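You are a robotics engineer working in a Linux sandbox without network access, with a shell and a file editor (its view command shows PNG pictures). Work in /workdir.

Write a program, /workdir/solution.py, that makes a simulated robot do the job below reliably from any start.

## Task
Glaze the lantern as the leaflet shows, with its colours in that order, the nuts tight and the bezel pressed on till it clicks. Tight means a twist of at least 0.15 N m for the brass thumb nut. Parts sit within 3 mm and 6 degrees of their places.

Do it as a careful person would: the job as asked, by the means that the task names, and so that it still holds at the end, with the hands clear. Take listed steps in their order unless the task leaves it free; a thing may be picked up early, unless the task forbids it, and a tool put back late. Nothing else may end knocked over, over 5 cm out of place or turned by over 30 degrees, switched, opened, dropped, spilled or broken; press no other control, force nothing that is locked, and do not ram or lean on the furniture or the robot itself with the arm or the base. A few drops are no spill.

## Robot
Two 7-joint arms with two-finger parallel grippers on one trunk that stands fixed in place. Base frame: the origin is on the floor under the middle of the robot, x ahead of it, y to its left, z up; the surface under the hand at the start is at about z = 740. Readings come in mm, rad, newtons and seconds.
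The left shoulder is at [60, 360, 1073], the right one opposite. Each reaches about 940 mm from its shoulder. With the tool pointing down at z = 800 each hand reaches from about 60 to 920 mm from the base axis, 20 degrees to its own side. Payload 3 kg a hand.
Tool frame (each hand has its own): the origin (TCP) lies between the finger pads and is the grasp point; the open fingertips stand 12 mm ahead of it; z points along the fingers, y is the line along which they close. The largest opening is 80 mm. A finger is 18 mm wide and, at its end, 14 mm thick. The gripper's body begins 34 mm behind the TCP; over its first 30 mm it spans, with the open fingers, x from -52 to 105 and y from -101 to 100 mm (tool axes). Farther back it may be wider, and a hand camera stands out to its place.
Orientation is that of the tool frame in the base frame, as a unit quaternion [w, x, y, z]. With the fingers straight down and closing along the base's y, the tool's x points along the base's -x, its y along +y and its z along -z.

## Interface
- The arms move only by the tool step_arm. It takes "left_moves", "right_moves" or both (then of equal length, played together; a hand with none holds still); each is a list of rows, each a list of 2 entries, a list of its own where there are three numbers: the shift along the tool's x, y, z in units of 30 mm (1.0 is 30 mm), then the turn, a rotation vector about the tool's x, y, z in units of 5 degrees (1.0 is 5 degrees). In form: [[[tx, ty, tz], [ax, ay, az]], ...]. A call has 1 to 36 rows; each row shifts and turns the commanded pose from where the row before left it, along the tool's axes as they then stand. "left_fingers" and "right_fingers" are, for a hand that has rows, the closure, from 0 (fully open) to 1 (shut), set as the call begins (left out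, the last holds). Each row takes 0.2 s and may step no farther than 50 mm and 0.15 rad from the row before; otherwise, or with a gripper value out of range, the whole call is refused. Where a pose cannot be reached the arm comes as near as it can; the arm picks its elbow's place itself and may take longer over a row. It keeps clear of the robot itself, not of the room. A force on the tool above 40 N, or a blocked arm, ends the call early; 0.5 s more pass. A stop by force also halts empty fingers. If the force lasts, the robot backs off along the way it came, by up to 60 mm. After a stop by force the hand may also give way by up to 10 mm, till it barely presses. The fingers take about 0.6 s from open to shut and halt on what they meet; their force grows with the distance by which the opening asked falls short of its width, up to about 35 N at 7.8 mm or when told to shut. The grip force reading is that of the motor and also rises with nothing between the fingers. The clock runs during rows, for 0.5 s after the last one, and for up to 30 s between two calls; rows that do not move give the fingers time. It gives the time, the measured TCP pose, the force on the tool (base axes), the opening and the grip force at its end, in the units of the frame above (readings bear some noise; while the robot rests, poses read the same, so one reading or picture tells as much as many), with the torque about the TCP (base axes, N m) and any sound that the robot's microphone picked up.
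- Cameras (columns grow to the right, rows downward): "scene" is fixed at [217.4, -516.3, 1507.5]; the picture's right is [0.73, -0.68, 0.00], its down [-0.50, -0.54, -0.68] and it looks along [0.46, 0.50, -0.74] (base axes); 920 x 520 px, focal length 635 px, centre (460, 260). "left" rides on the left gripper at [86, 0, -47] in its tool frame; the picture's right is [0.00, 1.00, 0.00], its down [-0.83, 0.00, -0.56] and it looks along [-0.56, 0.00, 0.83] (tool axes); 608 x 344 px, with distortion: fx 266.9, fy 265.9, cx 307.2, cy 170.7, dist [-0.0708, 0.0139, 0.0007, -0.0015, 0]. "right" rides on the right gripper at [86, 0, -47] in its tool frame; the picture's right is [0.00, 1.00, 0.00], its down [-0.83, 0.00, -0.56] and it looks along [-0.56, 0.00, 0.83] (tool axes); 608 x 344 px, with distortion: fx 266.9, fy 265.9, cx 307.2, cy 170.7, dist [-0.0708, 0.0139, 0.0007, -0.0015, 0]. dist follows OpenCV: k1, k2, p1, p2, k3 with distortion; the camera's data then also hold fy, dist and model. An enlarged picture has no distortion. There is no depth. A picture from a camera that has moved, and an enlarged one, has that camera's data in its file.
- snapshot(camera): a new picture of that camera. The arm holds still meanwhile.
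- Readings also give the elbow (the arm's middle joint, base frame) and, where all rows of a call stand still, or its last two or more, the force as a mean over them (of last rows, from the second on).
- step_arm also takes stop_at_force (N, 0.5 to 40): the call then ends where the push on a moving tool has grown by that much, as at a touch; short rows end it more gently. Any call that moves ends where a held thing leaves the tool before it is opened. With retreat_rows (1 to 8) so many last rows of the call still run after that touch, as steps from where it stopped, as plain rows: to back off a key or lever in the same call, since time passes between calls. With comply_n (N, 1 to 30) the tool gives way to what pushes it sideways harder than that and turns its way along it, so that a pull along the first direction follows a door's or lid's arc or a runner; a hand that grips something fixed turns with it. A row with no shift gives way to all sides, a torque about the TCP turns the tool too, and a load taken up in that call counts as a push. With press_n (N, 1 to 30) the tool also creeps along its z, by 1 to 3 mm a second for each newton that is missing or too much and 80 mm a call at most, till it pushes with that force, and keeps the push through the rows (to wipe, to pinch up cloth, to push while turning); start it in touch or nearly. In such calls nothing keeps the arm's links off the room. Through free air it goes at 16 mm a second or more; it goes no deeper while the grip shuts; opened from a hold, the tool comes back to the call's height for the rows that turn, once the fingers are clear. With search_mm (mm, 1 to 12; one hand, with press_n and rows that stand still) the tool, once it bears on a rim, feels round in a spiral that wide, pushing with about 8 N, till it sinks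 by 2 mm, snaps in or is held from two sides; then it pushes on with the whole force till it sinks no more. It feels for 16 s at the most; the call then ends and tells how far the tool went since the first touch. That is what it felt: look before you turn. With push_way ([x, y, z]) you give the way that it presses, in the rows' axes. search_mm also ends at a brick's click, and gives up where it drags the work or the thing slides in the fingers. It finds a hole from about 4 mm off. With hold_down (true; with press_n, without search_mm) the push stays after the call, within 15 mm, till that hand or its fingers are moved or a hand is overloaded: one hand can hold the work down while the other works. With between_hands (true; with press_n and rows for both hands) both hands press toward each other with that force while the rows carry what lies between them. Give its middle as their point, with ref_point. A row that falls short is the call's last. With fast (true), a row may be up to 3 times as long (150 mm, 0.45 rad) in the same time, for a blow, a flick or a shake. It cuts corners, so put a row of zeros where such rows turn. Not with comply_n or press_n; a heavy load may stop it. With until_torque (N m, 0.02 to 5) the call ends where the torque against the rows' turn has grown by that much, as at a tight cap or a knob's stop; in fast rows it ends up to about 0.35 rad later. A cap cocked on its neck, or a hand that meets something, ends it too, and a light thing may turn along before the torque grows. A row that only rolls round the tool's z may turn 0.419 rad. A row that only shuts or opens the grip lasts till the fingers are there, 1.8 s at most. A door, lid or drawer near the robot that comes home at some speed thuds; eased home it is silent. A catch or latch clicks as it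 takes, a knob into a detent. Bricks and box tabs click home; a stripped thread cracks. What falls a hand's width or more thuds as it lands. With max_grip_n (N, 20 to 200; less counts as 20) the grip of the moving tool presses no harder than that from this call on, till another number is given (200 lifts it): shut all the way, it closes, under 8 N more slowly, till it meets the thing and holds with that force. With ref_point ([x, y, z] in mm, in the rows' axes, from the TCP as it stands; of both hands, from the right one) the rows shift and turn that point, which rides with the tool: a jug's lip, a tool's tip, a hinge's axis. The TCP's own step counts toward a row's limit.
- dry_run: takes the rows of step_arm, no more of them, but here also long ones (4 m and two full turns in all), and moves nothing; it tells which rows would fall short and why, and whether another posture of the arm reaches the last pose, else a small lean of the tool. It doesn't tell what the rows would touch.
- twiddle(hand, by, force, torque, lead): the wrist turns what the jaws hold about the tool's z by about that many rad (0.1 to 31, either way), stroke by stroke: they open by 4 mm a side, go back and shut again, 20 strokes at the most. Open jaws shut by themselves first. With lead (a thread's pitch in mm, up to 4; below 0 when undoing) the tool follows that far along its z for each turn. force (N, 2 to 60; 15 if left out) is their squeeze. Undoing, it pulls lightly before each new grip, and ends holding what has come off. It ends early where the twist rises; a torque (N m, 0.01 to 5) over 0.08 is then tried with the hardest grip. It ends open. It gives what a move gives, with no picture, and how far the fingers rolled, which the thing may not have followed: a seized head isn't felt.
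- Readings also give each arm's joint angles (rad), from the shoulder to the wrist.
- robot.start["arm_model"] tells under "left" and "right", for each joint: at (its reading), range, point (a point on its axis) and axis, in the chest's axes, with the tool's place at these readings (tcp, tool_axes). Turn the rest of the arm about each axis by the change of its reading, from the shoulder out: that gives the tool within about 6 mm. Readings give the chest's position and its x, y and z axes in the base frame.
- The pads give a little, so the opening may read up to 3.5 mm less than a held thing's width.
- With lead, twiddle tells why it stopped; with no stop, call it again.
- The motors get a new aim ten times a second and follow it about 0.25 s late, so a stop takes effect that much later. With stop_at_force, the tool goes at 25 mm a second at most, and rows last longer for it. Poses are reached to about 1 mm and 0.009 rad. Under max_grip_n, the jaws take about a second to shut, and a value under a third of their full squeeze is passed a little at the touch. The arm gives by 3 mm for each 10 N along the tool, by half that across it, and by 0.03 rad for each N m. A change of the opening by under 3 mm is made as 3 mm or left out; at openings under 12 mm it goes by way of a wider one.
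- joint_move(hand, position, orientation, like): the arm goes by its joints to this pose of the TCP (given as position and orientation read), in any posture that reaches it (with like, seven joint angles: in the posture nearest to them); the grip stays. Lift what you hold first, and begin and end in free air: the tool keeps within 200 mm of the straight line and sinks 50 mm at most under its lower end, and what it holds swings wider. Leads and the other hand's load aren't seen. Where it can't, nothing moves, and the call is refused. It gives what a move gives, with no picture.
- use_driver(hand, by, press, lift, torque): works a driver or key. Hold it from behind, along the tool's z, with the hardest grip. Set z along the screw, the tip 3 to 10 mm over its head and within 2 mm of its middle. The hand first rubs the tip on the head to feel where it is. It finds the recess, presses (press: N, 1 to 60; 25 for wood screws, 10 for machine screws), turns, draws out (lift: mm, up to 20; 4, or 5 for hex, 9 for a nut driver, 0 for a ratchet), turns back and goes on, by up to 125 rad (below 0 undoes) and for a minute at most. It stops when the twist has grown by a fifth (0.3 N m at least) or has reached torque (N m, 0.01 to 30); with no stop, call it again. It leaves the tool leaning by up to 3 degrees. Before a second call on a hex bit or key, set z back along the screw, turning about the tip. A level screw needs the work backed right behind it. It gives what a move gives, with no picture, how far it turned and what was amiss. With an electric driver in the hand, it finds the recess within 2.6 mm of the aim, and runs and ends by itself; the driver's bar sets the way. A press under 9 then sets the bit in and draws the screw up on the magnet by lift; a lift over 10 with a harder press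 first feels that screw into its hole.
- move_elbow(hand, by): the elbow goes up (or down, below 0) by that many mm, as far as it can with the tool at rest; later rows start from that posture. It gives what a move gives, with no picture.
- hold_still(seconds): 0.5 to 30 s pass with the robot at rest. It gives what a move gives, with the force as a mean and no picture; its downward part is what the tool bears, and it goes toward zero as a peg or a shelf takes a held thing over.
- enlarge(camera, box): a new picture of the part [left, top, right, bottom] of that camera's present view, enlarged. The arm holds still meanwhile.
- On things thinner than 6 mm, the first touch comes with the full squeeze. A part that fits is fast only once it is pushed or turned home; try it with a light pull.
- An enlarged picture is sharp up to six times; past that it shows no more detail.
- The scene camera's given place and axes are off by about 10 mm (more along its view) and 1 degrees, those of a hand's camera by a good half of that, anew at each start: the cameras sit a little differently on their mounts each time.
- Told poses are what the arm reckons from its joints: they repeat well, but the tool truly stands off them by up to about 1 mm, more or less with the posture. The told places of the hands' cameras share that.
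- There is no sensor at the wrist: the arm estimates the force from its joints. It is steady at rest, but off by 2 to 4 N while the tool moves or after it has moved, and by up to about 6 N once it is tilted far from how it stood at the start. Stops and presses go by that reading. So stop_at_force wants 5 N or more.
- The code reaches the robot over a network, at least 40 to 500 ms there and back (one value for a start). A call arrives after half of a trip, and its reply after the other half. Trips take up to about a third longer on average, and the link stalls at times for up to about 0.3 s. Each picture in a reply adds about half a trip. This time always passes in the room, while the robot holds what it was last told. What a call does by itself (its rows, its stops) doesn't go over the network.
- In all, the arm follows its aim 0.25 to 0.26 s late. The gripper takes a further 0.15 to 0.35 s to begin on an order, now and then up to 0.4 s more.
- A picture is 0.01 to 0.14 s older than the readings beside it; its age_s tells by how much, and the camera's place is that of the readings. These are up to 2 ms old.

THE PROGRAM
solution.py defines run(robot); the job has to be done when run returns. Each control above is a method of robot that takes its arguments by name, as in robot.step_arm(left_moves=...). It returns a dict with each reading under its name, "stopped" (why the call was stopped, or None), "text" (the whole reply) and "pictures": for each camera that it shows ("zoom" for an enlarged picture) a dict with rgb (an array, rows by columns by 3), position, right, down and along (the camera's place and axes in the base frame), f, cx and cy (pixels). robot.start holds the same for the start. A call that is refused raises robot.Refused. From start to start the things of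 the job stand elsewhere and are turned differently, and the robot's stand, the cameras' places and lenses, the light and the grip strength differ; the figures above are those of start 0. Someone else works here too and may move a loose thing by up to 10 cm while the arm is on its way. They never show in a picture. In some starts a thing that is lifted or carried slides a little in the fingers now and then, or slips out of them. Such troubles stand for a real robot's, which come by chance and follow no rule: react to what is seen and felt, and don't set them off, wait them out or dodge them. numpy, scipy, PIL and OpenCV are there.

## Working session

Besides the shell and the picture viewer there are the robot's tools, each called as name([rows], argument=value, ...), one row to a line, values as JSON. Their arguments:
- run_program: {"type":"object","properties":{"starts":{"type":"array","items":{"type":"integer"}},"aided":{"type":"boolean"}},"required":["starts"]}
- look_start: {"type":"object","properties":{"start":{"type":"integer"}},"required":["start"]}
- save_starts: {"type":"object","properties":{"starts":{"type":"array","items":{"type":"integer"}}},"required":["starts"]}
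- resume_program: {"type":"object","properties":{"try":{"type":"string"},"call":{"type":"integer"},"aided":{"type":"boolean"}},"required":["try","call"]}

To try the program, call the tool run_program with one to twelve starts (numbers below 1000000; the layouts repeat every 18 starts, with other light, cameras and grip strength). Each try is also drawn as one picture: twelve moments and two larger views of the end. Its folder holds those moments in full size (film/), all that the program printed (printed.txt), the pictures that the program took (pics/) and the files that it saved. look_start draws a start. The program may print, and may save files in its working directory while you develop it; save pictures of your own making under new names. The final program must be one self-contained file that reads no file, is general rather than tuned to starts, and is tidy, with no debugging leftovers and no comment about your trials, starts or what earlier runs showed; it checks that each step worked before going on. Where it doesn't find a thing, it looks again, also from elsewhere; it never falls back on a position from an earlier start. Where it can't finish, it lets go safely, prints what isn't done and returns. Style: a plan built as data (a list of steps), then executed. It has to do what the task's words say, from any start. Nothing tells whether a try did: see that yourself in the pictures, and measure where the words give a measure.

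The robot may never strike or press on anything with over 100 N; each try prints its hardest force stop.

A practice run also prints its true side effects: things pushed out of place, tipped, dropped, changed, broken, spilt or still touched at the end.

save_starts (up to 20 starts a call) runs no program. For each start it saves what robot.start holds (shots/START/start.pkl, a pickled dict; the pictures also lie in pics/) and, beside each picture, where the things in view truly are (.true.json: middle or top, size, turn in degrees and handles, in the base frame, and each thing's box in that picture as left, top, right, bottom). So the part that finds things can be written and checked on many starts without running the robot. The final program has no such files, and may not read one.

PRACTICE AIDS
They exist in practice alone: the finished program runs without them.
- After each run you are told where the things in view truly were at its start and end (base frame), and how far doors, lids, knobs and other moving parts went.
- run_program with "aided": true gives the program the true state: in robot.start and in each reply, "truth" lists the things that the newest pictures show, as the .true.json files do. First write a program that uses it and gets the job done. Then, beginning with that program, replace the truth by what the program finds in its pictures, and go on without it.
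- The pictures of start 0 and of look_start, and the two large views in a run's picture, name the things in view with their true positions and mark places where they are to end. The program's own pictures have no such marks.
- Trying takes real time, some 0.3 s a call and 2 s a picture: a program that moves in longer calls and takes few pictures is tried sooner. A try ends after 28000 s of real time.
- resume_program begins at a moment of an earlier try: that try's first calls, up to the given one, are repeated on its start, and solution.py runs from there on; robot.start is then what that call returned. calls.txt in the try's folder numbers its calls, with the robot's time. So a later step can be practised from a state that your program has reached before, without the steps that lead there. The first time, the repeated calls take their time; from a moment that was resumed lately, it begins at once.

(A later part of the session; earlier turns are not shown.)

```bash
cd /workdir; cat dev/s4_arm.py dev/s5_grasp.py
```

```text
# ---------------------------------------------------------------- the arms

FINGERTIP = 12.3
EASY_STRETCH, FULL_STRETCH = 692, 713
SWIVEL = .55
ROW_SHIFT, ROW_TURN, ROWS_A_CALL = 45, 8, 36


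def skin(xs, ys, zs, step=5):
    """Points on the faces of a box."""
    axes = [np.linspace(low, high, int(np.ceil(abs(high - low) / step)) + 1) for low, high in (xs, ys, zs)]
    points = block(*axes)
    return points[np.any([np.isin(points[:, i], ends) for i, ends in enumerate((xs, ys, zs))], axis=0)]


def hand_body():
    body = skin((-19, 19), (-101, 101), (-110, -34))
    body[:, 0] *= 1 + (-34 - body[:, 2]) / 110
    return np.vstack([body[body[:, 2] > -110], skin((-52, -30), (-16, 16), (-81, -45)),
                      skin((76, 112), (-12, 12), (-83, -49)), lathe((44, -110), (44, -140), (50, -170), corners=48)])


def finger_skin():
    points = skin((-9, 9), (0, 14.5), (-34, FINGERTIP), 4)
    points[:, 1] *= np.interp(points[:, 2], (-22, -5), (1.7, 1))
    return points


HAND_BODY, FINGER_SKIN = hand_body(), finger_skin()


def hand_points(gap):
    one = FINGER_SKIN + (0, gap / 2, 0)
    return np.vstack([HAND_BODY, one, one * (1, -1, 1)])


def arc(start, centre, now, last, row):
    """Poses on the clockwise arc from the start round an upright axis, from the pose now to the last angle."""
    axis, first = pose((*centre, 0)), wrap(heading(start) - heading(now))
    angles = np.linspace(first, last, int(abs(last - first) / row) + 2)[1:]
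    return [axis @ spin(-angle) @ inverse(axis) @ start for angle in angles]


def pivot(*tools):
    """Where an upright axis stands that lies midway between the fingers at both tool poses."""
    return np.linalg.solve([tool[:2, 1] for tool in tools], [tool[:2, 1] @ tool[:2, 3] for tool in tools])


class Arm:
    def __init__(self, robot, side):
        self.robot, self.side = robot, side
        self.outward = 1 if side == "left" else -1
        self.shoulder = np.add(robot.start["arm_model"][side]["point"][0], robot.start["chest position"])
        self.read(robot.start)
        self.aim = self.pose
        self.lens = robot.start["pictures"][side]
        self.eye, self.mount = inverse(self.pose) @ camera_pose(self.lens), Offset()

    def read(self, reply):
        w, x, y, z = reply[self.side + "_orientation"]
        self.pose = pose(reply[self.side + "_position"], Rotation.from_quat([x, y, z, w]).as_rotvec(degrees=True))
        self.gap = reply[self.side + "_finger_gap"]
        self.reply = reply

    def fingers(self):
        return [Thing(FINGER, self.pose @ spin(side) @ pose((0, self.gap / 2, 0))) for side in (0, 180)]

    def look(self, points=None, margin=12):
        """A picture of all that the camera sees, or a closer one of the points."""
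        size = np.array(self.lens["rgb"].shape[1::-1])
        low, high = np.zeros(2), size
        if points is not None:
            local = carry(inverse(self.pose @ self.eye @ self.mount.pose), points)
            flat = np.clip(local[:, :2] / np.maximum(local[:, 2:], 15), -1.3, 1.3)
            flat *= 1 + self.lens["dist"][0] * (flat ** 2).sum(1, keepdims=True)
            pixels = flat * self.lens["f"] + (self.lens["cx"], self.lens["cy"])
            half = size / 2 * np.clip(max((np.ptp(pixels, axis=0) + 2 * margin) / size), 1 / 5, 1)
            middle = np.clip((pixels.min(0) + pixels.max(0)) / 2, half, size - half)
            low, high = middle - half, middle + half
        reply = self.robot.enlarge(camera=self.side, box=np.rint([*low, *high]).astype(int).tolist())
        return View(reply["pictures"]["zoom"], self.mount, self.fingers())

    def viewpoint(self, target, yaw, tilt, away):
        """The tool pose at which the camera looks at the target from so far away."""
        tool = attitude(yaw, tilt)
        return shifted(tool, target - carry(tool @ self.eye, (0, 0, away)))

    def bearing(self, place):
        x, y, _ = place - self.shoulder
        return np.degrees(np.arctan2(y, x))

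    def stretch(self, tool):
        """How far the wrist is from the shoulder at this tool pose."""
        x, y, z = (tool[:3, 3] - self.shoulder) @ tool[:3, :3]
        return np.hypot(np.hypot(x, y) - 88, z - 207)

    def easy_yaw(self, tool):
        return self.bearing(tool[:3, 3]) - 45 * self.outward

    def twist(self, tool):
        """How far the last joint is from the middle of its range at this tool pose."""
        return wrap(heading(tool) - self.easy_yaw(tool))

    def strain(self, tool):
        """What a pose costs the arm; infinite where it is out of reach."""
        stretch, twist = self.stretch(tool), abs(self.twist(tool))
        if stretch > FULL_STRETCH or twist > 150:
            return np.inf
        return .5 * max(0, stretch - EASY_STRETCH) + .015 * twist + .1 * max(0, twist - 120)

    def within_reach(self, tool, stretch=FULL_STRETCH):
        while self.stretch(tool) > stretch:
            tool = shifted(tool, polar(-3, self.bearing(tool[:3, 3])))
        return tool

    def line(self, start, end, step=ROW_SHIFT):
        """Poses along a straight line, with the wrist turning the way round that its last joint allows."""
        yaw0, yaw1 = (self.easy_yaw(tool) + self.twist(tool) for tool in (start, end))
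        first = spin(-yaw0) @ pose(turn=turn_of(start))
        lean = turn_of(inverse(first) @ spin(-yaw1) @ end)
        rows = np.ceil(max(1e-6, distance(start, end) / step, (np.linalg.norm(lean) + abs(yaw1 - yaw0)) / ROW_TURN))
        return [pose((1 - t) * start[:3, 3] + t * end[:3, 3], (0, 0, (1 - t) * yaw0 + t * yaw1))
                @ first @ pose(turn=t * lean) for t in np.arange(1, rows + 1) / rows]

    def route(self, start, end, height):
        """Up to the given height, across and down again."""
        over_start, over_end = (raised(tool, max(0, height - tool[2, 3])) for tool in (start, end))
        across = [self.within_reach(tool) for tool in self.line(over_start, over_end, ROW_SHIFT - 8)]
        way = [start]
        for tool in [over_start] + across + [end]:
            if not np.allclose(tool, way[-1]):
                way += self.line(way[-1], tool)
        return way[1:]

    def rows(self, way):
        steps = [inverse(a) @ b for a, b in zip([self.aim] + way, way)]
        return {self.side + "_moves": [[(step[:3, 3] / 30).tolist(), (turn_of(step) / 5).tolist()] for step in steps]}

    def could_follow(self, way):
        stride = len(way) // ROWS_A_CALL + 1
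        return "every row is in reach" in self.robot.dry_run(**self.rows(way[::-stride][::-1]))["text"]

    def follow(self, way, gap=None, **guards):
        """Runs along the poses and tells whether the hand got to the last one."""
        if gap is not None:
            guards[self.side + "_fingers"] = float(np.clip(1 - gap / 80, 0, 1))
        for first in range(0, len(way), ROWS_A_CALL):
            part = way[first:first + ROWS_A_CALL]
            self.read(self.robot.step_arm(**self.rows(part), **guards))
            self.aim = self.pose if self.reply["stopped"] else part[-1]
            if self.reply["stopped"] or max(distance(self.pose, part[-1]), angle_between(self.pose, part[-1])) > 6:
                return False
        return True

    def move(self, tool, step=ROW_SHIFT):
        """Moves the hand through free air; tells whether it got there."""
        arrived = self.follow(self.line(self.aim, tool, step))
        self.settle()
        return arrived

    def feel(self, tool, step, force):
        """Moves the hand till it touches something; tells whether the way was free."""
        return self.follow(self.line(self.aim, tool, step), stop_at_force=force)

    def settle(self):
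        """Rows count from the last aim, which a stop leaves unknown; in free air the reading tells where it is."""
        off = inverse(self.aim) @ self.pose
        share = np.clip(distance(self.aim, self.pose) / 1.5, .3, 1)
        self.aim = self.aim @ pose(share * off[:3, 3], share * turn_of(off))

    def lift_elbow(self):
        """Left to itself the elbow sinks, till a joint comes to its end."""
        if abs(self.reply[self.side + "_joint angles"][2]) > SWIVEL:
            self.read(self.robot.move_elbow(hand=self.side, by=150))

    def open_to(self, gap):
        for _ in range(3):
            self.follow([self.aim], gap)
            if self.gap > gap - 2.5:
                return

    def shut_on(self, width):
        """Shuts the fingers, and gives them more time while they have not come to the width."""
        for _ in range(3):
            self.follow([self.aim], 0)
            if self.gap < width + 1:
                return

    def holds_fast(self):
        """Tries what the fingers hold with a light pull."""
        before = self.pose
        self.follow(self.line(self.aim, raised(before, 4), 3))
        return (self.pose - before)[2, 3] < 2

    def heard_click(self):
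        return any(line.startswith("heard") and ("snap" in line or "click" in line)
                   for line in self.reply["text"].splitlines())

# ---------------------------------------------------------------- choosing a grasp

ROOM = 1.8
STROKE_STEP, LONGEST_STROKE = 5, 150
STEEPEST = 60


class Obstacles:
    def __init__(self, things):
        self.solids = [Solid(carry(thing.pose, corners)) for thing in things for corners in thing.kind.bodies]
        self.low = np.array([solid.corners.min(0) for solid in self.solids]) - ROOM
        self.high = np.array([solid.corners.max(0) for solid in self.solids]) + ROOM
        self.low[:, 2] = -np.inf

    def lift(self, points):
        """How far the points must rise to be clear of everything, and to stay so on their way up."""
        need = 0.0
        for i in np.flatnonzero(np.all((self.low < points.max(0)) & (self.high > points.min(0)), axis=1)):
            near = points[points[:, 2] < self.high[i, 2] - need]
            near = near[np.all((near > self.low[i]) & (near < self.high[i]), axis=1)]
            enter, leave = self.solids[i].crossing(near, np.array([0, 0, 1]), ROOM)
            need = leave[enter < np.inf].max(initial=need)
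        return need


def grasp_pose(hold, yaw, tilt, shift):
    """The tool in the axes of the thing. A tilted hand holds with the lower corner of its pads."""
    on_pad = (float(np.clip(tilt / 6, -5, 5)), 0, FINGERTIP)
    return attitude(yaw, tilt, polar(shift, yaw, hold.tip)) @ inverse(pose(on_pad))


@dataclass
class Stance:
    """One of the equal turns of a thing, with what it costs the hand to hold it so."""
    cost: float = np.inf
    turn: float = 0
    lift: float = 0
    stroke: float = 0


@dataclass
class Transfer:
    """How one thing gets from where it is to its seat, or to a goal on the board."""
    cost: float
    arm: Arm
    thing: Thing
    hold: Hold
    grasp: np.ndarray
    picking: Stance
    placing: Stance = None
    goal: np.ndarray = None

    def pick_pose(self):
        return self.thing.pose @ spin(self.picking.turn) @ self.grasp


def best_stance(arm, grasp, place, symmetry, rise, hand, obstacles, allowed):
    """The cheapest way to hold a thing at the place, if the hand may stay higher by the allowed lift."""
    best = Stance()
    tools = {turn: place @ spin(turn) @ grasp for turn in range(0, 360, symmetry or 15)}
    strains = {turn: max(arm.strain(tool), arm.strain(raised(tool, rise))) for turn, tool in tools.items()}
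    for turn in sorted(tools, key=strains.get):
        if strains[turn] >= best.cost:
            break
        lift = obstacles.lift(carry(tools[turn], hand))
        if lift <= allowed and strains[turn] + 2 * lift < best.cost:
            best = Stance(strains[turn] + 2 * lift, turn, lift)
    return best


def best_stroke(arm, grasp, place, hand, obstacles):
    """The stance from which the hand can turn the thing at the place farthest clockwise."""
    best, strains = Stance(), []
    for turn in range(-180, 360, STROKE_STEP):
        tool = place @ spin(turn) @ grasp
        strain = max(arm.strain(tool), arm.strain(raised(tool, 20)))
        free = strain < np.inf and obstacles.lift(carry(tool, hand)) == 0
        strains = strains + [strain] if free else []
        for count in range(7, min(len(strains), LONGEST_STROKE // STROKE_STEP + 1) + 1):
            stroke = STROKE_STEP * (count - 1)
            cost = max(strains[-count:]) + 2000 / stroke
            if cost < best.cost:
                best = Stance(cost, turn, 0, stroke)
    return best


def best_transfer(arms, things, seat, entry, scene):
    """The easiest way to bring one of the things to the seat, or None."""
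    kind, best = things[0].kind, None
    around = {thing: Obstacles([other for other in scene if other is not thing]) for thing in things}
    lantern = Obstacles([other for other in scene if other not in things])
    ways = [(.25 * abs(tilt) + .2 * abs(shift), hold, yaw, tilt, shift)
            for hold in kind.holds for yaw in hold.yaws for tilt in hold.tilts for shift in hold.shifts]
    for (cost, hold, *way), arm in itertools.product(sorted(ways, key=lambda way: way[0]), arms):
        if best and cost >= best.cost:
            break
        wide, narrow = hand_points(hold.width + 2 * hold.play), hand_points(hold.width + hold.release)
        low_grasp = grasp_pose(hold, *way)

        def placing_with(grasp):
            if kind is NUT:
                return best_stroke(arm, low_grasp, raised(seat, NUT_GRIP - hold.tip), narrow, lantern)
            return best_stance(arm, grasp, seat, kind.symmetry, entry + 20, narrow, lantern, hold.drop)

        if kind is not NUT and placing_with(raised(low_grasp, hold.highest - hold.tip)).cost == np.inf:
            continue
        placings = {}
        for thing in things:
            picking = best_stance(arm, low_grasp, thing.pose, kind.symmetry, 100, wide, around[thing],
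                                  hold.highest - hold.tip)
            if picking.cost == np.inf:
                continue
            grasp = raised(low_grasp, picking.lift)
            if picking.lift not in placings:
                placings[picking.lift] = placing_with(grasp)
            placing = placings[picking.lift]
            if cost + picking.cost + placing.cost < (best.cost if best else np.inf):
                best = Transfer(cost + picking.cost + placing.cost, arm, thing, hold, grasp, picking, placing)
    return best


def any_grasps(arm, thing, obstacles):
    """Ways to take a round thing however it lies: across its axis or, if it is short and on its side, by its ends."""
    across, middle, lying = thing.kind.holds[0], thing.kind.middle(), thing.tilt() == 90
    height = across.tip + 7 if thing.tilt() < 180 else 2 * middle[2] - across.tip - 7
    grips = [(across, (0, 0, height), turn, side) for turn in range(0, 360, 360 if lying else 30) for side in (0, 180)]
    if lying and 2 * middle[2] < across.width:
        grips += [(replace(across, width=2 * middle[2]), middle, 0, side) for side in (90, 270)]
    leans = [(0, tilt) for tilt in range(-STEEPEST, STEEPEST + 1, 10)] + [(-12, 0), (12, 0), (-12, 10), (12, 10)]
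    for (hold, point, turn, side), (askew, tilt) in itertools.product(grips, leans):
        start = thing.pose @ spin(turn)
        tool = attitude(heading(start) + side + askew, tilt, carry(start, point)) @ pose((0, 0, -5))
        strain = max(arm.strain(tool), arm.strain(raised(tool, 100)))
        lift = obstacles.lift(carry(tool, hand_points(hold.width + 2 * hold.play))) if strain < np.inf else np.inf
        if lift < 4 + hold.sink:
            cost = strain + .25 * abs(tilt) + abs(askew) + 2 * lift
            yield Transfer(cost, arm, thing, hold, inverse(start) @ raised(tool, lift), Stance(cost, turn, lift))


def ways_to(arms, thing, goals, obstacles):
    """Transfers that set a round thing down at one of the goals, each a cost and a pose; the easiest first."""
    ways = []
    for arm in arms:
        for way, (cost, goal) in itertools.product(any_grasps(arm, thing, obstacles), goals):
            tool = goal @ way.grasp
            if 180 - slant(tool) < STEEPEST + 1 and abs(tool[2, 1]) < .1:
                cost += way.cost + max(arm.strain(tool), arm.strain(raised(tool, 100))) + .25 * (180 - slant(tool))
                ways += [replace(way, cost=cost, goal=goal)] if cost < np.inf else []
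    for way in sorted(ways, key=lambda each: each.cost):
        hand = carry(way.goal @ way.grasp, hand_points(way.hold.width + way.hold.release))
        lift = obstacles.lift(np.vstack([hand, carry(raised(way.goal, 2), thing.kind.bodies[0])]))
        if lift < 4:
            yield replace(way, goal=raised(way.goal, lift))


def ways_home(arms, thing, obstacles):
    """Transfers that set a round thing down at its home, a quarter turn nearer to upright.

    The thing may be let go while it still leans, as long as it is well short of tipping back.
    """
    tilt = max(thing.tilt() - 90, 0)
    width, _, height = np.ptp(thing.kind.bodies[0], axis=0)
    tipping = np.degrees(np.arctan2(height, width) if tilt else np.arctan2(width, height))
    leans = range(0, int(.6 * tipping), 10) if thing.tilt() else [0]
    goals = [(.3 * lean, thing.kind.resting(thing.home, yaw, tilt + lean))
             for lean in leans for yaw in range(0, 360, 30)]
    return ways_to(arms, thing, goals, obstacles)


def ways_aside(arms, thing, spots, obstacles):
    """Transfers that lay a toppled thing at one of the spots in such a way that there is room to stand it up."""
    goals = []
    for spot, yaw in itertools.product(spots, range(0, 360, 60)):
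        goal = thing.kind.resting(spot, yaw, 90)
        onward = next(ways_home(arms, replace(thing, pose=goal), obstacles), None)
        goals += [(onward.cost, goal)] if onward else []
    return ways_to(arms, thing, goals, obstacles)
```

```bash
cd /workdir; sed -n 1,260p dev/s6_job.py
```

```text
# ---------------------------------------------------------------- the job

BOARD_GUESS = 760
FARTHEST_STUD, LONGEST_PULL = 862, 42
TOUCH, SNAP_FORCES = 9, (30, 36)
TIGHT, JAMMED = .24, .42
FREE_TURNS, MOST_TURNS = 5.9, 11
ATTEMPTS = 8
NUDGES = ((0, 0), (0, 0), (0, 1.3), (0, -1.3), (1.1, 0), (-1.1, 0), (0, 2.6), (0, -2.6))

# Views of the frame: turn from the arm's bearing, tilt, distance, and how far aside the camera aims.
FRAME_VIEWS = ((-50, 0, 260, 60), (20, 15, 300, -110), (95, -5, 260, 70), (165, -15, 250, -40))

# Spots on the board, in its axes, where a toppled thing may be laid aside.
SPOTS = block((-25, 25), (-290, -220, 220, 290), (0,))


class Lost(Trouble):
    """A thing is not where it was thought to be."""


class Stuck(Trouble):
    """A thing keeps catching over its seat."""


class Job:
    def __init__(self, robot):
        self.arms = self.left, self.right = Arm(robot, "left"), Arm(robot, "right")
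        self.scene, self.frame, self.board, self.level = [], None, None, BOARD_GUESS
        self.held = self.taken_from = None
        self.failures = Trouble, robot.Refused

    def all_of(self, kind, fitted=False):
        return [thing for thing in self.scene if thing.kind is kind and thing.fitted == fitted]

    def other(self, arm):
        return self.left if arm is self.right else self.right

    # Getting about

    def way_to(self, arm, start, end, load=None):
        """Poses that take the hand, and the load that it holds, over everything."""
        carried = [carry(self.held, np.vstack(load.kind.bodies))] if load else []
        depth = max(-(np.vstack([hand_points(80)] + carried) @ tool[2, :3]).min() for tool in (start, end))
        top = max((thing.corners()[:, 2].max() for thing in self.scene if thing not in (load, self.board)),
                  default=self.level + 200)
        return arm.route(start, end, top + depth + 15) + [end]

    def travel(self, arm, tool, gap=None, carrying=None):
        if distance(arm.aim, tool) < 2.5 and angle_between(arm.aim, tool) < 1:
            return
        for _ in range(2):
            arrived = arm.follow(self.way_to(arm, arm.aim, tool, carrying and carrying.thing), gap)
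            arm.lift_elbow()
            arm.settle()
            if carrying:
                self.check_grip(carrying)
            if arrived:
                return
        raise Trouble(f"the {arm.side} arm did not get through")

    def park(self, arm):
        self.travel(arm, attitude(0, 0, (600, 560 * arm.outward, self.level + 270)))

    def look_from(self, arm, target, yaw, tilt, away, points=None):
        """Takes the hand to where it sees the target, as nearly as it can, and takes a picture."""
        tool = arm.viewpoint(target, yaw, tilt, away)
        tool = raised(tool, Obstacles(self.scene).lift(carry(raised(tool, -25), hand_points(80))))
        self.travel(arm, arm.within_reach(tool, EASY_STRETCH), 0)
        return arm.look(points)

    def look_round(self, site, turns, away, points=None):
        """Pictures of the site from several sides, taken by the nearer hand."""
        arm = min(self.arms, key=lambda each: np.linalg.norm(site - each.shoulder))
        self.park(self.other(arm))
        return [self.look_from(arm, site, arm.bearing(site) - arm.outward * turn, 0, away, points) for turn in turns]

    # Finding things

    def find_frame(self):
        for arm, x, y in ((self.right, 600, -100), (self.left, 600, 150), (self.right, 500, -350)):
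            self.park(self.other(arm))
            self.travel(arm, attitude(0, 0, (x, y, self.level + 360)), 0)
            view = arm.look()
            for frame in guesses(view, FRAME, self.level, tiles((400, -600), (1000, 600)))[:3]:
                fit([(view, frame)], at_rest(frame), [])
                if support([view], frame, []) > SEEN:
                    frame.fitted = True
                    return frame
        raise Trouble("the lantern's frame was not found")

    def calibrate(self):
        """Looks at the frame from all sides and at the fingers, to learn where it and the two cameras truly are."""
        middle, views, pads = carry(self.frame.pose, (0, 0, 70)), [], []
        beliefs = at_rest(self.frame, 20, 5, 15)
        for arm in (self.right, self.left):
            self.park(self.other(arm))
            beliefs |= as_is(arm.mount, MOUNT_SPREAD)
            for turn, tilt, away, aside in FRAME_VIEWS:
                yaw = arm.bearing(middle) - arm.outward * turn
                target = middle + polar(aside, yaw + 90)
                views.append(self.look_from(arm, target, yaw, tilt, away, self.frame.corners()))
                beliefs |= as_is(views[-1].slack, SLACK_SPREAD)
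                if tilt > 0:
                    view = arm.look(carry(arm.pose, SHUT_PADS.rims[0][0]), 35)
                    view.fingers = []
                    pads.append((view, Thing(SHUT_PADS, arm.pose)))
        sightings = [(view, self.frame) for view in views]
        fit(sightings, beliefs, [], 22, (5, 5, 4, 3))
        fit(sightings + pads, beliefs, [], 4, (3, 2, 1.2, 1))
        turn_to_match(views, self.frame, STUD_SET, self.scene)
        self.level = self.frame.pose[2, 3]

    def missing(self):
        counts = {kind: count - sum(thing.kind is kind for thing in self.scene) for kind, count in PARTS.items()}
        return {kind: count for kind, count in counts.items() if count}

    def search(self, sites, reach):
        """Looks at the sites, from more sides if need be, till all missing things are found; returns those found."""
        views, found = [], []
        for turns in ((-40, 10, 60), (-15, 100)):
            if not self.missing():
                break
            searched = []
            for site in sites:
                views += self.look_round(site, turns, 340)
                places = [(x, y) for x, y in tiles(site - reach, site + reach) if x < self.board.pose[0, 3] + 150]
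                searched += [(view, places) for view in views[-2:]]
            for kind in self.missing():
                for height, tilt in kind.rests:
                    if kind in self.missing():
                        leads = [guesses(view, kind, self.level + height, places, tilt) for view, places in searched]
                        things = recognise(views, leads, self.missing()[kind], self.scene)
                        self.scene += things
                        found += things
        for thing in found:
            thing.home = thing.pose[:3, 3]
            if thing.kind is ROOF:
                turn_to_match(views, thing, HOLE_SET, self.scene)
            if thing.kind in STANDS and slant(thing.pose) < 10:
                self.scene.append(Thing(STANDS[thing.kind], thing.pose))
        return found

    def search_board(self):
        return self.search([self.board.pose[:3, 3] + (-50, y, 20) for y in (200, -200)], 220)

    def survey(self):
        self.frame = self.find_frame()
        self.board = Thing(SURROUNDINGS, pose(self.frame.pose[:3, 3]))
        self.scene += [self.frame, self.board]
        self.calibrate()
        self.board.pose = pose(self.frame.pose[:3, 3], (0, 0, wrap(heading(self.frame.pose), 60)))
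        self.search_board()

    def draw_near(self):
        """Where a stud is too far off for a hand to turn its nut, slides the frame a little by the opposite post."""
        def reach(angle):
            foot = carry(self.frame.pose, polar(POST_RING, angle))
            return min(((np.hypot(*(foot - arm.shoulder)[:2]), arm) for arm in self.arms), key=lambda entry: entry[0])

        angle = max(STUDS, key=lambda each: reach(each)[0])
        away, arm = reach(angle)
        if away < FARTHEST_STUD:
            return
        post = self.frame.pose @ spin(angle + 180) @ pose((POST_RING - 2, 0, POST_TOP - 28))
        tool = min((post @ attitude(yaw) for yaw in (90, -90)), key=arm.strain)
        self.park(self.other(arm))
        self.travel(arm, raised(tool, 65), 40)
        if arm.feel(tool, 6, TOUCH + 3):
            arm.shut_on(25)
            arm.follow(arm.line(arm.aim, shifted(arm.aim, post[:3, 0] * LONGEST_PULL), 3))
            self.frame.pose = shifted(self.frame.pose, (arm.pose - tool)[:3, 3] * (1, 1, 0))
            arm.open_to(40)
        arm.move(raised(arm.aim, 65), 15)
        self.calibrate()

    def find_again(self, lost):
        """Looks for a thing that was moved or has fallen, first near by and then all over the board."""
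        self.scene.remove(lost)
        for thing in self.search([np.array([*lost.middle()[:2], self.level + 20])], 160) + self.search_board():
            if thing.kind is lost.kind:
                thing.home = lost.home
            if thing.kind.rests is TOPPLES:
                away = 170 + 2 * thing.kind.middle()[2]
                find_posture(self.look_round(thing.middle(), (150, 45, -60), away, thing.corners()), thing, self.scene)

    def inspect(self, arm, thing, base, belief, starts):
        """Measures the thing and what it is fitted on with both cameras; tells how well the thing shows."""
        watcher, before = self.other(arm), base.pose
        points = np.vstack([thing.corners(), base.corners()])
        facing = wrap(heading(thing.pose) * watcher.outward + 67, 180) - 67
        yaw = watcher.outward * (np.clip(facing, -95, -40) if thing.kind in PLATES else -60)
        side = self.look_from(watcher, carry(self.frame.pose, (0, 0, 130)), yaw, 34, 400, points)
        side.fingers += [*arm.fingers(), Thing(HAND, arm.pose)]
        views = [arm.look(points), side]
        measure(views, thing, base, belief, starts, self.scene)
        for each in self.scene:
            if each.fitted and each not in (thing, base):
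                each.pose = base.pose @ inverse(before) @ each.pose
        return support(views, thing, self.scene)

    def inspect_held(self, transfer, base):
        """Measures how the thing sits in the fingers; it may have slid down and swung about the line between them."""
        arm, thing, hold = transfer.arm, transfer.thing, transfer.hold
        thing.pose, tool = arm.pose @ self.held, inverse(self.held)
        grip = pose(carry(tool, (0, 0, 5)), (0, 0, heading(tool)))
        starts = [thing.pose @ grip @ pose((0, 0, -abs(swing)), (0, swing, 0)) @ inverse(grip) for swing in hold.swings]
        self.inspect(arm, thing, base, as_is(thing, (2.5, 1, 6, hold.sway / 3, hold.sway, 1.5), grip), starts)
        self.held = inverse(arm.pose) @ thing.pose

    # Choosing what to do

    def seat(self, step):
        return self.all_of(step.on, True)[0].pose @ step.seat

    def to_seat(self, things, step, later):
        """The best transfer of one of the things for the step, or None. Of the last two, both must reach a seat."""
        def best(for_step, among, without=None):
            scene = [thing for thing in self.scene if thing is not without]
            return best_transfer(self.arms, among, self.seat(for_step), for_step.entry, scene)

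        if len(things) != 2:
            return best(step, things)
        last = next(each for each in later if each.kind is step.kind)
        pairs = [(best(step, [one]), best(last, [other], one)) for one, other in (things, things[::-1])]
        return min(pairs, key=lambda pair: sum(each.cost if each else 1000 for each in pair))[0]

    def toward_home(self, thing):
        """The easiest transfer that the arm can follow and that helps to stand the thing at its home, or None."""
        def ways():
            obstacles = Obstacles([other for other in self.scene if other is not thing])
            yield from itertools.islice(ways_home(self.arms, thing, obstacles), 20)
            if thing.tilt() == 90:
                yield from itertools.islice(ways_aside(self.arms, thing, carry(self.board.pose, SPOTS), obstacles), 20)

        for transfer in ways():
            arm, first, last = transfer.arm, transfer.pick_pose(), transfer.goal @ transfer.grasp
            if arm.could_follow(self.way_to(arm, arm.aim, first) + self.way_to(arm, first, last)):
                return transfer
        return None

    def choose(self, step, later):
        """A transfer to the seat or, where things have toppled or lie awkwardly, one toward a thing's home."""
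        if not self.all_of(step.kind):
            self.search_board()
        things = self.all_of(step.kind)
        upright = [thing for thing in things if not thing.tilt()]
        transfer = upright and self.to_seat(upright, step, later)
        for thing in things:
            astray = thing.tilt() or np.linalg.norm(thing.pose[:3, 3] - thing.home) > 5
            if not transfer and astray and not thing.kind.symmetry:
                transfer = self.toward_home(thing)
        if not transfer:
            raise Trouble(f"no {step.kind.name} was found that can be brought to its seat")
        return transfer

    # Handling one thing
```

```bash
cd /workdir; sed -n 260,490p dev/s6_job.py; cat dev/trace.py dev/x4.py dev/build.sh
```

```text
    def check_grip(self, transfer):
        if not transfer.hold.fits(transfer.arm.gap):
            raise Lost(f"the {transfer.thing.kind.name} is not in the fingers")

    def pick(self, transfer):
        arm, thing, hold = transfer.arm, transfer.thing, transfer.hold
        beyond_middle = (thing.pose - self.frame.pose)[1, 3] * arm.outward < 60
        if beyond_middle or transfer.goal is not None or distance(self.other(arm).aim, self.frame.pose) < 330:
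            self.park(self.other(arm))
        self.travel(arm, raised(transfer.pick_pose(), 70), hold.width + 2 * hold.play)
        expected, view = thing.pose, arm.look(thing.corners(), 30)
        fit([(view, thing)], at_rest(thing, 2, 2), self.scene, 5)
        if support([view], thing, self.scene) < SEEN or distance(expected, thing.pose) > 5:
            raise Lost(f"the {thing.kind.name} is not where it was")
        tool = transfer.pick_pose()
        arm.move(raised(tool, 22))
        if not any(arm.feel(raised(tool, -hold.sink), 5, TOUCH + 3) or distance(arm.pose, tool) < 3 for _ in range(2)):
            raise Lost(f"something is in the way to the {thing.kind.name}")
        arm.shut_on(hold.width)
        self.check_grip(transfer)
        self.taken_from = thing.pose @ spin(transfer.picking.turn)
        self.held = inverse(arm.pose) @ self.taken_from
        self.held[1, 3] -= carry(self.held, thing.kind.middle())[1]
        lifted = arm.move(raised(arm.aim, 20), 7)
        self.check_grip(transfer)
        if not lifted:
            raise Lost(f"what the fingers hold is not a loose {thing.kind.name}")

    def insert(self, transfer, step):
        """Holds the thing over its seat, measures both, and lowers it. If it catches, it is lifted and tried anew."""
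        arm, thing, hold = transfer.arm, transfer.thing, transfer.hold
        base, hand = self.all_of(step.on, True)[0], hand_points(hold.width + hold.release)
        obstacles = Obstacles([each for each in self.scene if each is not thing])
        clear = max(step.entry, transfer.placing.lift)

        def seated(nudge=(0, 0)):
            return self.seat(step) @ pose((*nudge, 0)) @ spin(transfer.placing.turn) @ inverse(self.held)

        self.travel(arm, raised(seated(), clear + 14), carrying=transfer)
        for nudge in NUDGES:
            for _ in range(3):
                self.check_grip(transfer)
                before = seated()
                self.inspect_held(transfer, base)
                if np.hypot(*(before - seated())[:2, 3]) < 2.5:
                    break
                arm.move(raised(seated(), clear + 14))
            tool = seated(nudge)
            rest = step.perch + obstacles.lift(carry(raised(tool, step.perch), hand))
            end = rest if rest > step.perch else rest - 2
            arm.move(raised(tool, clear + 4))
            mouth = raised(tool, max(clear - 6, end))
            arm.follow(arm.line(arm.aim, mouth, 2) + arm.line(mouth, raised(tool, end), 5), stop_at_force=TOUCH)
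            self.check_grip(transfer)
            down = arm.pose[2, 3] - tool[2, 3] < rest + step.slack
            if down and (not step.fasten or step.fasten(self, transfer, step)):
                return
            arm.move(raised(arm.aim, tool[2, 3] + clear + 14 - arm.aim[2, 3]), 8)
            arm.move(raised(seated(), clear + 14))
        raise Stuck(f"the {thing.kind.name} does not go in")

    def set_down(self, transfer, place):
        """Lowers the thing onto the board till it touches."""
        arm, tool = transfer.arm, place @ inverse(self.held)
        self.park(self.other(arm))
        self.travel(arm, raised(tool, 25), carrying=transfer)
        arm.feel(raised(tool, -1), 3, TOUCH)
        transfer.thing.pose = place

    def let_go(self, transfer):
        arm = transfer.arm
        arm.open_to(max(arm.gap, transfer.hold.width + transfer.hold.release))
        self.held = None
        over = raised(arm.aim, 24)
        arm.follow(arm.line(arm.aim, over, 8) + arm.line(over, arm.within_reach(raised(over, 50))))

    def confirm(self, transfer, step):
        """Looks, from more sides if need be, whether the thing sits in its place."""
        arm, thing, base = transfer.arm, transfer.thing, self.all_of(step.on, True)[0]
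        for turn in (None, -40, 40):
            if turn:
                self.look_from(arm, thing.middle(), arm.bearing(thing.middle()) + turn, 0, 220)
            thing.pose = self.seat(step) @ spin(transfer.placing.turn)
            shown = self.inspect(arm, thing, base, at_rest(thing, .7, .5, 4), [thing.pose])
            if shown > SEEN and distance(thing.pose, self.seat(step)) < step.tolerance:
                thing.fitted = True
                return True
        if step.fasten:
            raise Trouble(f"the {thing.kind.name} is not seen in its place")
        return False

    def carry_out(self, transfer, step):
        """Picks the thing up and brings it where it is to go. If that fails, it is put back, or at least let go."""
        try:
            self.pick(transfer)
            if transfer.goal is None:
                self.insert(transfer, step)
            else:
                self.set_down(transfer, transfer.goal)
        except self.failures as trouble:
            if self.held is not None and not isinstance(trouble, Lost):
                self.set_down(transfer, self.taken_from)
            raise
        finally:
            self.let_go(transfer)

    def do(self, step, later):
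        for _ in range(ATTEMPTS):
            transfer = self.choose(step, later)
            try:
                self.carry_out(transfer, step)
            except (Lost, Stuck):
                self.find_again(transfer.thing)
                continue
            if transfer.goal is not None:
                self.find_again(transfer.thing)
            elif self.confirm(transfer, step):
                return
        raise Trouble(f"the {step.kind.name} could not be fitted")

    # Fastening

    def screw_down(self, transfer, step):
        """Turns the nut, stroke by stroke, till it keeps stopping the hand; tells whether it took the thread."""
        arm, hold, stroke, seat = transfer.arm, transfer.hold, transfer.placing.stroke, self.seat(step)
        gripped, axis = arm.pose, carry(arm.pose, self.held[:3, 3] * (1, 0, 1))[:2]
        if not arm.follow(arc(raised(gripped, -1.5), axis, arm.aim, stroke, 6)):
            return False
        axis, turned, stops = pivot(gripped, arm.pose), stroke, []
        if not arm.holds_fast():
            return False
        self.held, level = None, seat[2, 3] + NUT_GRIP - hold.tip - transfer.picking.lift
        while turned < MOST_TURNS * 360:
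            start = pose((*axis, level), (0, 0, heading(seat) + transfer.placing.turn)) @ transfer.grasp
            arm.open_to(hold.width + hold.release)
            arm.follow(arc(start, axis, arm.aim, 0, 22), fast=True)
            arm.settle()
            arm.shut_on(hold.width)
            if not hold.fits(arm.gap):
                raise Trouble("the fingers miss the nut on its stud")
            gripped, limit = arm.pose, TIGHT if turned > FREE_TURNS * 360 else JAMMED
            free = arm.follow(arc(start, axis, arm.aim, stroke, ROW_TURN), until_torque=limit)
            turned += (heading(gripped) - heading(arm.pose) + 20) % 360 - 20
            if free:
                axis = pivot(gripped, arm.pose)
            stops.append(not free)
            if sum(stops[-5:]) == 4:
                return True
        raise Trouble("the nut does not get tight")

    def press_home(self, transfer, step):
        """Presses the bezel down and eases off again; tells whether it clicked."""
        arm = transfer.arm
        for force in SNAP_FORCES:
            arm.feel(raised(arm.aim, -34), 1, force)
            clicked = arm.heard_click()
            arm.follow(arm.line(arm.aim, raised(arm.pose, 1), 8))
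            if clicked or arm.heard_click():
                return True
        return False


# ---------------------------------------------------------------- the plan

@dataclass
class Step:
    """Fit a thing of this kind at this seat on another, and fasten it if a way to do so is given.

    Entry and perch tell how far over its seat it meets the lantern and comes to rest. It counts as lowered within
    slack of there, and as fitted where it is then seen within tolerance of its seat.
    """
    kind: Kind
    on: Kind
    seat: np.ndarray
    entry: float
    perch: float = 0
    slack: float = 4
    tolerance: float = 3
    fasten: object = None


def in_face(kind, angle, height):
    return Step(kind, FRAME, pose(polar(FACE_RING, angle, height), (0, 0, angle)), POST_TOP - height, slack=8)


def on_stud(angle):
    seat = pose(polar(POST_RING, angle, ROOF_TOP))
    return Step(NUT, FRAME, seat, STUD_TIP - ROOF_TOP, NUT_PERCH, slack=2.5, fasten=Job.screw_down)


PLAN = [
    Step(CANDLE, FRAME, pose((0, 0, FLOOR)), CUP_RIM - FLOOR),
    Step(CHIMNEY, FRAME, pose((0, 0, FLOOR)), 91),
    in_face(ORANGE_PANE, 180, FLOOR),
    in_face(GREEN_PANE, 240, FLOOR),
    in_face(BLUE_PANE, 300, FLOOR),
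    in_face(ORANGE_PANE, 0, FLOOR),
    in_face(GREEN_PANE, 60, FLOOR),
    in_face(BLUE_PANE, 120, FLOOR),
    *(in_face(FRIEZE, angle, PANE_TOP) for angle in (0, 60, 300, 120, 240, 180)),
    Step(ROOF, FRAME, pose((0, 0, POST_TOP)), STUD_TIP - POST_TOP),
    *(on_stud(angle) for angle in STUDS),
    Step(ROUNDEL, ROOF, pose((0, 0, 36)), 3, tolerance=1.9),
    Step(BEZEL, ROOF, pose((0, 0, 24.4)), 15.4, 1.5, fasten=Job.press_home),
]


def run(robot):
    job, to_do = Job(robot), list(PLAN)
    try:
        job.survey()
        job.draw_near()
        while to_do:
            job.do(to_do[0], to_do[1:])
            to_do.pop(0)
        print("The lantern is glazed.")
    except job.failures as trouble:
        print(f"Stopped: {trouble}. Not fitted: {', '.join(step.kind.name for step in to_do)}.")
    for arm in job.arms:
        try:
            job.park(arm)
        except job.failures as trouble:
            print(f"The {arm.side} hand is not parked: {trouble}.")


# ======== development tracing
import sys, time, pickle, os, traceback
T0 = time.time(); LOG = None; JOB = None; NPIC = [0]; CALLS = [0]; TRUTH = [[]]; LASTT = [0]
def say(*a): print(f'{LASTT[0]:4.0f}', *a, file=LOG, flush=True)
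def six(T): return np.r_[T[:3, 3], turn_of(T)]
def fmt(v, n=1): return '[' + ' '.join(f'{x:.{n}f}' for x in np.ravel(v)) + ']'
class Spy:
    def __init__(s, r): s.r = r; s.start = r.start; s.Refused = r.Refused
    def __getattr__(s, name):
        def call(**kw):
            r = getattr(s.r, name)(**kw); CALLS[0] += 1; LASTT[0] = r.get('t', LASTT[0]); LASTTEXT[0] = r['text']
            if name == 'enlarge': TRUTH[0] = r.get('truth') or []
            h = [l for l in r['text'].split('\n') if l.startswith('heard')]
            if h: say('   HEARD', h)
            return r
        return call
def wrapm(cls, name):
    def deco(f):
        old = getattr(cls, name); setattr(cls, name, lambda s, *a, **k: f(old, s, *a, **k))
    return deco
@wrapm(Arm, 'follow')
def _(old, s, way, gap=None, **g):
    ok = old(s, way, gap, **g); r = s.reply; s.torque = np.array(r[s.side + '_wrist_torque']); e = six(inverse(way[-1]) @ s.pose)
    tag = 'F' if 'stop_at_force' in g else 'T' if 'until_torque' in g else 'g' if gap is not None and len(way) == 1 else 'm'
    say(f'   .{tag}', s.side[0], len(way), 'ok' if ok else 'NO', fmt(s.pose[:3, 3]), f'y{heading(s.pose):.0f}', 'e', fmt(s.pose[:3, 3] - way[-1][:3, 3]), f'{np.linalg.norm(e[3:]):.1f}', 'F', fmt(r[s.side + '_wrist_force'], 0), f'Tz {s.torque[2]:.2f} Tt {-s.torque @ s.pose[:3, 2]:.2f} gap {s.gap}', 'j', fmt(r[s.side + '_joint angles'][:3]), (r['stopped'] or '')[:90].replace('stopped in ', ''))
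    return ok
@wrapm(Arm, 'look')
def _(old, s, *a, **k):
    real = s.robot.enlarge; got = {}
    class Once:
        def enlarge(_, **kw): got.update(real(**kw)); return got
    keep, s.robot = s.robot, Once(); v = old(s, *a, **k); s.robot = keep
    NPIC[0] += 1; v.n = NPIC[0]; pic = dict(got['pictures']['zoom']); rgb = pic.pop('rgb')
    cv2.imwrite(f'v{v.n:03d}.png', rgb[:, :, ::-1])
    pic.update(side=s.side, tool=s.pose, gap=s.gap, mount=s.mount.pose, truth=TRUTH[0], scene=dump_scene(JOB), other=(JOB.other(s).pose, JOB.other(s).gap))
    pickle.dump(pic, open(f'v{v.n:03d}.pkl', 'wb')); return v
def dump_scene(j): return [(t.kind.name, t.pose.copy(), t.fitted, t.home) for t in j.scene]
NAMES = {'candle': 'battery candle', 'chimney': 'glass chimney', 'frieze': 'leaded frieze', 'roof': 'lantern roof', 'roundel': 'red glass roundel'}
def vs_truth(t, truth=None):
    n = NAMES.get(t.kind.name, t.kind.name.replace(' ', ' lantern ')); c = [x for x in truth or TRUTH[0] if x['name'] == n]
    if not c: return ''
    mid = carry(t.pose, [0, 0, {'candle': 45, 'chimney': 47.3, 'frieze': 15, 'roof': 19, 'roundel': 2.1}.get(t.kind.name, t.kind.middle()[2])])
    x = min(c, key=lambda x: np.linalg.norm(x['centre'] - mid)); return 'true-est ' + fmt(x['centre'] - mid) + (f" tilt {x['tilt']}" if x.get('tilt') else '')
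_support = support
def support(views, thing, scene, *a):
    s = _support(views, thing, scene, *a)
    TRIES.append(s)
    if hasattr(views[0], 'n') and not QUIET[0]: say('   sup', thing.kind.name, [v.n for v in views], f'{s:.2f}')
    return s
QUIET = [0]
_recognise = recognise
def recognise(views, *a):
    QUIET[0] = 1; found = _recognise(views, *a); QUIET[0] = 0
    say(' found', found and found[0].kind.name, f'wall {time.time() - T0:.0f}', *[fmt(t.pose[:2, 3] - JOB.frame.pose[:2, 3], 0) + f'{wrap(heading(t.pose), t.kind.symmetry or 1):.0f}/{sorted(contrast(v, t, JOB.scene) for v in views)[-2]:.2f}/{_support(views, t, JOB.scene):.2f}' for t in found]); return found
@wrapm(Job, 'calibrate')
def _(old, s):
    old(s); say('CAL', fmt(six(s.frame.pose), 2), 'L', fmt(six(s.left.mount.pose), 2), 'R', fmt(six(s.right.mount.pose), 2))
def tl(t): return np.degrees(np.arctan2(-t[2, 0], -t[2, 2]))
@wrapm(Job, 'choose')
def _(old, s, step, later):
    b = old(s, step, later)
    if b.goal is not None: say(f'== {len(PLAN) - len(later) - 1} turn {step.kind.name} {b.arm.side} cost {b.cost:.0f} w{b.hold.width:.0f} tilt {b.thing.tilt()} -> {slant(b.goal):.0f} hand y{heading(b.pick_pose()):.0f} t{tl(b.pick_pose()):.0f} -> y{heading(b.goal @ b.grasp):.0f} t{tl(b.goal @ b.grasp):.0f} to', fmt((b.goal - s.frame.pose)[:2, 3], 0), f'call {CALLS[0]}'); return b
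    say(f'== {len(PLAN) - len(later) - 1} {step.kind.name} {heading(step.seat):.0f} {b.arm.side} cost {b.cost:.0f} w{b.hold.width} tilt {tl(b.grasp):.0f} drop {b.placing.lift:.1f} stroke {b.placing.stroke} from', fmt((b.thing.pose - s.frame.pose)[:2, 3], 0), f'call {CALLS[0]} wall {time.time() - T0:.0f}'); return b
@wrapm(Arm, 'could_follow')
def _(old, s, way):
    ok = old(s, way); say('   dry', s.side[0], ok, '' if ok else LASTTEXT[0][:200].replace('\n', ' ')); return ok
_fp = find_posture
def find_posture(views, thing, scene):
    QUIET[0] = 1; TRIES.clear(); _fp(views, thing, scene); QUIET[0] = 0; others = [o for o in scene if o is not thing]
    ev = [agreement(views, Thing(thing.kind.ends, w), others + [Thing(thing.kind, w)], 1) for w in (thing.pose, thing.flipped())] if thing.kind.ends else []
    say(' POSTURE', thing.kind.name, [v.n for v in views], 'tilt', thing.tilt(), f'yaw {heading(thing.pose):.0f} at', fmt(thing.middle() - JOB.frame.pose[:3, 3]), fmt(TRIES, 2), 'ends', fmt(ev, 0), vs_truth(thing))
TRIES = []; LASTTEXT = ['']
@wrapm(Job, 'pick')
def _(old, s, b):
    before = b.thing.pose
    try: old(s, b)
    finally: say(' pick d', fmt(six(inverse(before) @ b.thing.pose)), vs_truth(b.thing))
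@wrapm(Job, 'inspect')
def _(old, s, arm, thing, base, *rest):
    a, b = thing.pose, base.pose; r = old(s, arm, thing, base, *rest)
    say(' hover' if s.held is not None else ' check', f'v{NPIC[0]} sup {r:.2f} d', fmt(six(inverse(a) @ thing.pose)), 'base d', fmt(six(inverse(b) @ base.pose)[[0, 1, 2, 5]]), 'at', fmt(np.r_[base.pose[:3, 3], heading(base.pose)]), vs_truth(thing)); return r
@wrapm(Arm, 'lift_elbow')
def _(old, s):
    a, p = s.reply, s.pose; old(s)
    if s.reply is not a: say('   elbow', s.side[0], fmt(a[s.side + '_joint angles']), fmt(s.reply[s.side + '_joint angles']), fmt(s.pose[:3, 3] - p[:3, 3]))
@wrapm(Job, 'confirm')
def _(old, s, b, step):
    ok = old(s, b, step)
    if not ok: say(' CONFIRM FAIL')
    return ok
@wrapm(Job, 'find_again')
def _(old, s, thing): say(' LOST' if sys.exc_info()[1] else ' LOOK', sys.exc_info()[1] or ''); old(s, thing)
@wrapm(Job, 'do')
def _(old, s, step, later):
    pickle.dump(dict(call=CALLS[0], npic=NPIC[0], done=len(PLAN) - len(later) - 1, scene=dump_scene(s), level=s.level, arms=[dict(aim=a.aim, mount=a.mount.pose, eye=a.eye, shoulder=a.shoulder, lens={k: v for k, v in a.lens.items() if k != 'rgb'}) for a in s.arms]), open(f'state{len(PLAN) - len(later) - 1:02d}.pkl', 'wb'))
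    if len(PLAN) - len(later) - 1 >= STOP: raise Trouble('dev stop')
    old(s, step, later)
@wrapm(Job, '__init__')
def _(old, s, robot):
    global JOB; JOB = s; old(s, robot)
@wrapm(Job, 'survey')
def _(old, s):
    if not STATE: return old(s)
    K = {k.name: k for k in globals().values() if isinstance(k, Kind)}
    s.scene = [Thing(K[n], *rest) for n, *rest in STATE['scene']]; s.frame, s.board = s.scene[:2]; s.level = STATE['level']
    for a, d in zip(s.arms, STATE['arms']): a.aim, a.mount.pose, a.eye, a.shoulder = d['aim'], d['mount'], d['eye'], d['shoulder']
def EXTRA(robot): pass
_run = run; FULL = list(PLAN)
def run(robot):
    global LOG; LOG = open('log.txt', 'w'); EXTRA(robot); PLAN[:] = [s for s in FULL if s.kind.name.split()[-1] not in SKIP]
    if STATE:
        robot.start = dict(robot.start); CALLS[0] = STATE['call']; NPIC[0] = STATE['npic']
        if 'left_position' not in robot.start: robot.start = robot.hold_still(seconds=.5); CALLS[0] += 1
        robot.start['arm_model'] = {s: dict(point=[[60, y, 0]]) for s, y in (('left', 360), ('right', -360))}; robot.start['chest position'] = [0, 0, 1073]
        robot.start['pictures'] = {s: dict(d['lens'], rgb=np.zeros((344, 608, 3))) for s, d in zip(('left', 'right'), STATE['arms'])}
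        old = Job.do; Job.do = lambda s, step, later: old(s, step, later) if len(PLAN) - len(later) - 1 >= STATE['done'] else None
    try: _run(Spy(robot))
    except Exception: say(traceback.format_exc()); raise
    say('END', f'wall {time.time() - T0:.0f}')
# exercise: let plates fall on purpose and photograph how they land
def EXTRA(robot):
    global RNG; RNG = np.random.default_rng(int(robot.start['pictures']['left']['rgb'].sum()) % 100000)
    k = 2 + 3 * RNG.integers(2); FULL[:] = [FULL[2 + (k + i) % 6] for i in range(3)] + [FULL[i] for i in 8 + RNG.permutation(6)[:3]]
def drop(s, b, step, rows=None):
    arm = b.arm; end = raised(s.seat(step) @ spin(b.placing.turn) @ inverse(s.held), step.entry + 14)
    way = s.way_to(arm, arm.aim, end, b.thing); k = rows if rows is not None else RNG.choice([-1, 0, 0, 1, 1, 2, 3, 4])
    if k < 0: arm.open_to(9)
    else:
        if k: arm.follow(way[:k])
        arm.follow(way[k:k + 3], 9)
    say(' DROP', b.thing.kind.name, k); s.let_go(b)
def do(s, step, later):
    things = [s.all_of(step.kind)[RNG.integers(len(s.all_of(step.kind)))]]
    b = best_transfer(s.arms, things, s.seat(step), step.entry, s.scene) or best_transfer(s.arms, s.all_of(step.kind), s.seat(step), step.entry, s.scene)
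    if not b: return
    try: s.pick(b)
    except Lost: s.let_go(b)
    else: drop(s, b, step)
    s.scene.remove(b.thing); site = np.array([*b.thing.middle()[:2], s.level + 20]); first = NPIC[0] + 1
    s.look_round(site, (-40, 10, 60, 100), 340)
    n = NAMES.get(step.kind.name, step.kind.name.replace(' ', ' lantern '))
    c = [x for x in TRUTH[0] if x['name'] == n and min(np.linalg.norm(x['centre'] - t.middle()) for t in s.all_of(step.kind) + [FAR]) > 7 and all(np.linalg.norm(np.subtract(x['centre'], p)) > 7 for p in DONE)]
    say(' FELL', step.kind.name, first, 'from', fmt(b.thing.middle() - s.frame.pose[:3, 3], 0), [(fmt(x['centre'] - s.frame.pose[:3, 3], 0), x['yaw'], x['tilt'], x['size'], x['foot_top_z']) for x in c])
    if c:
        p = np.array(c[0]['centre']); DONE.append(p); s.look_round(p, (150, 45, -60), 230, p + block((-45, 45), (-45, 45), (-10, 30)))
DONE = []; FAR = Thing(NUT, pose())
Job.do = do
#!/bin/bash
# build.sh final | build.sh dev [STOP] [state.pkl]
cd /workdir; cat dev/s[0-9]_*.py > solution.py
if [ "$1" != final ]; then cat dev/trace.py >> solution.py; echo "STOP = ${2:-99}; SKIP = '$SKIP'.split()" >> solution.py
[ -n "$EXTRA" ] && cat $EXTRA >> solution.py
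if [ -n "$3" ]; then python3 -c "
import pickle;b=open('$3','rb').read();print('STATE = pickle.loads(%r)'%b);import sys;print('resume at call',pickle.loads(b)['call'],file=sys.stderr)" >> solution.py; else echo "STATE = None" >> solution.py; fi; fi
python3 -c "import solution" && wc -l solution.py
```

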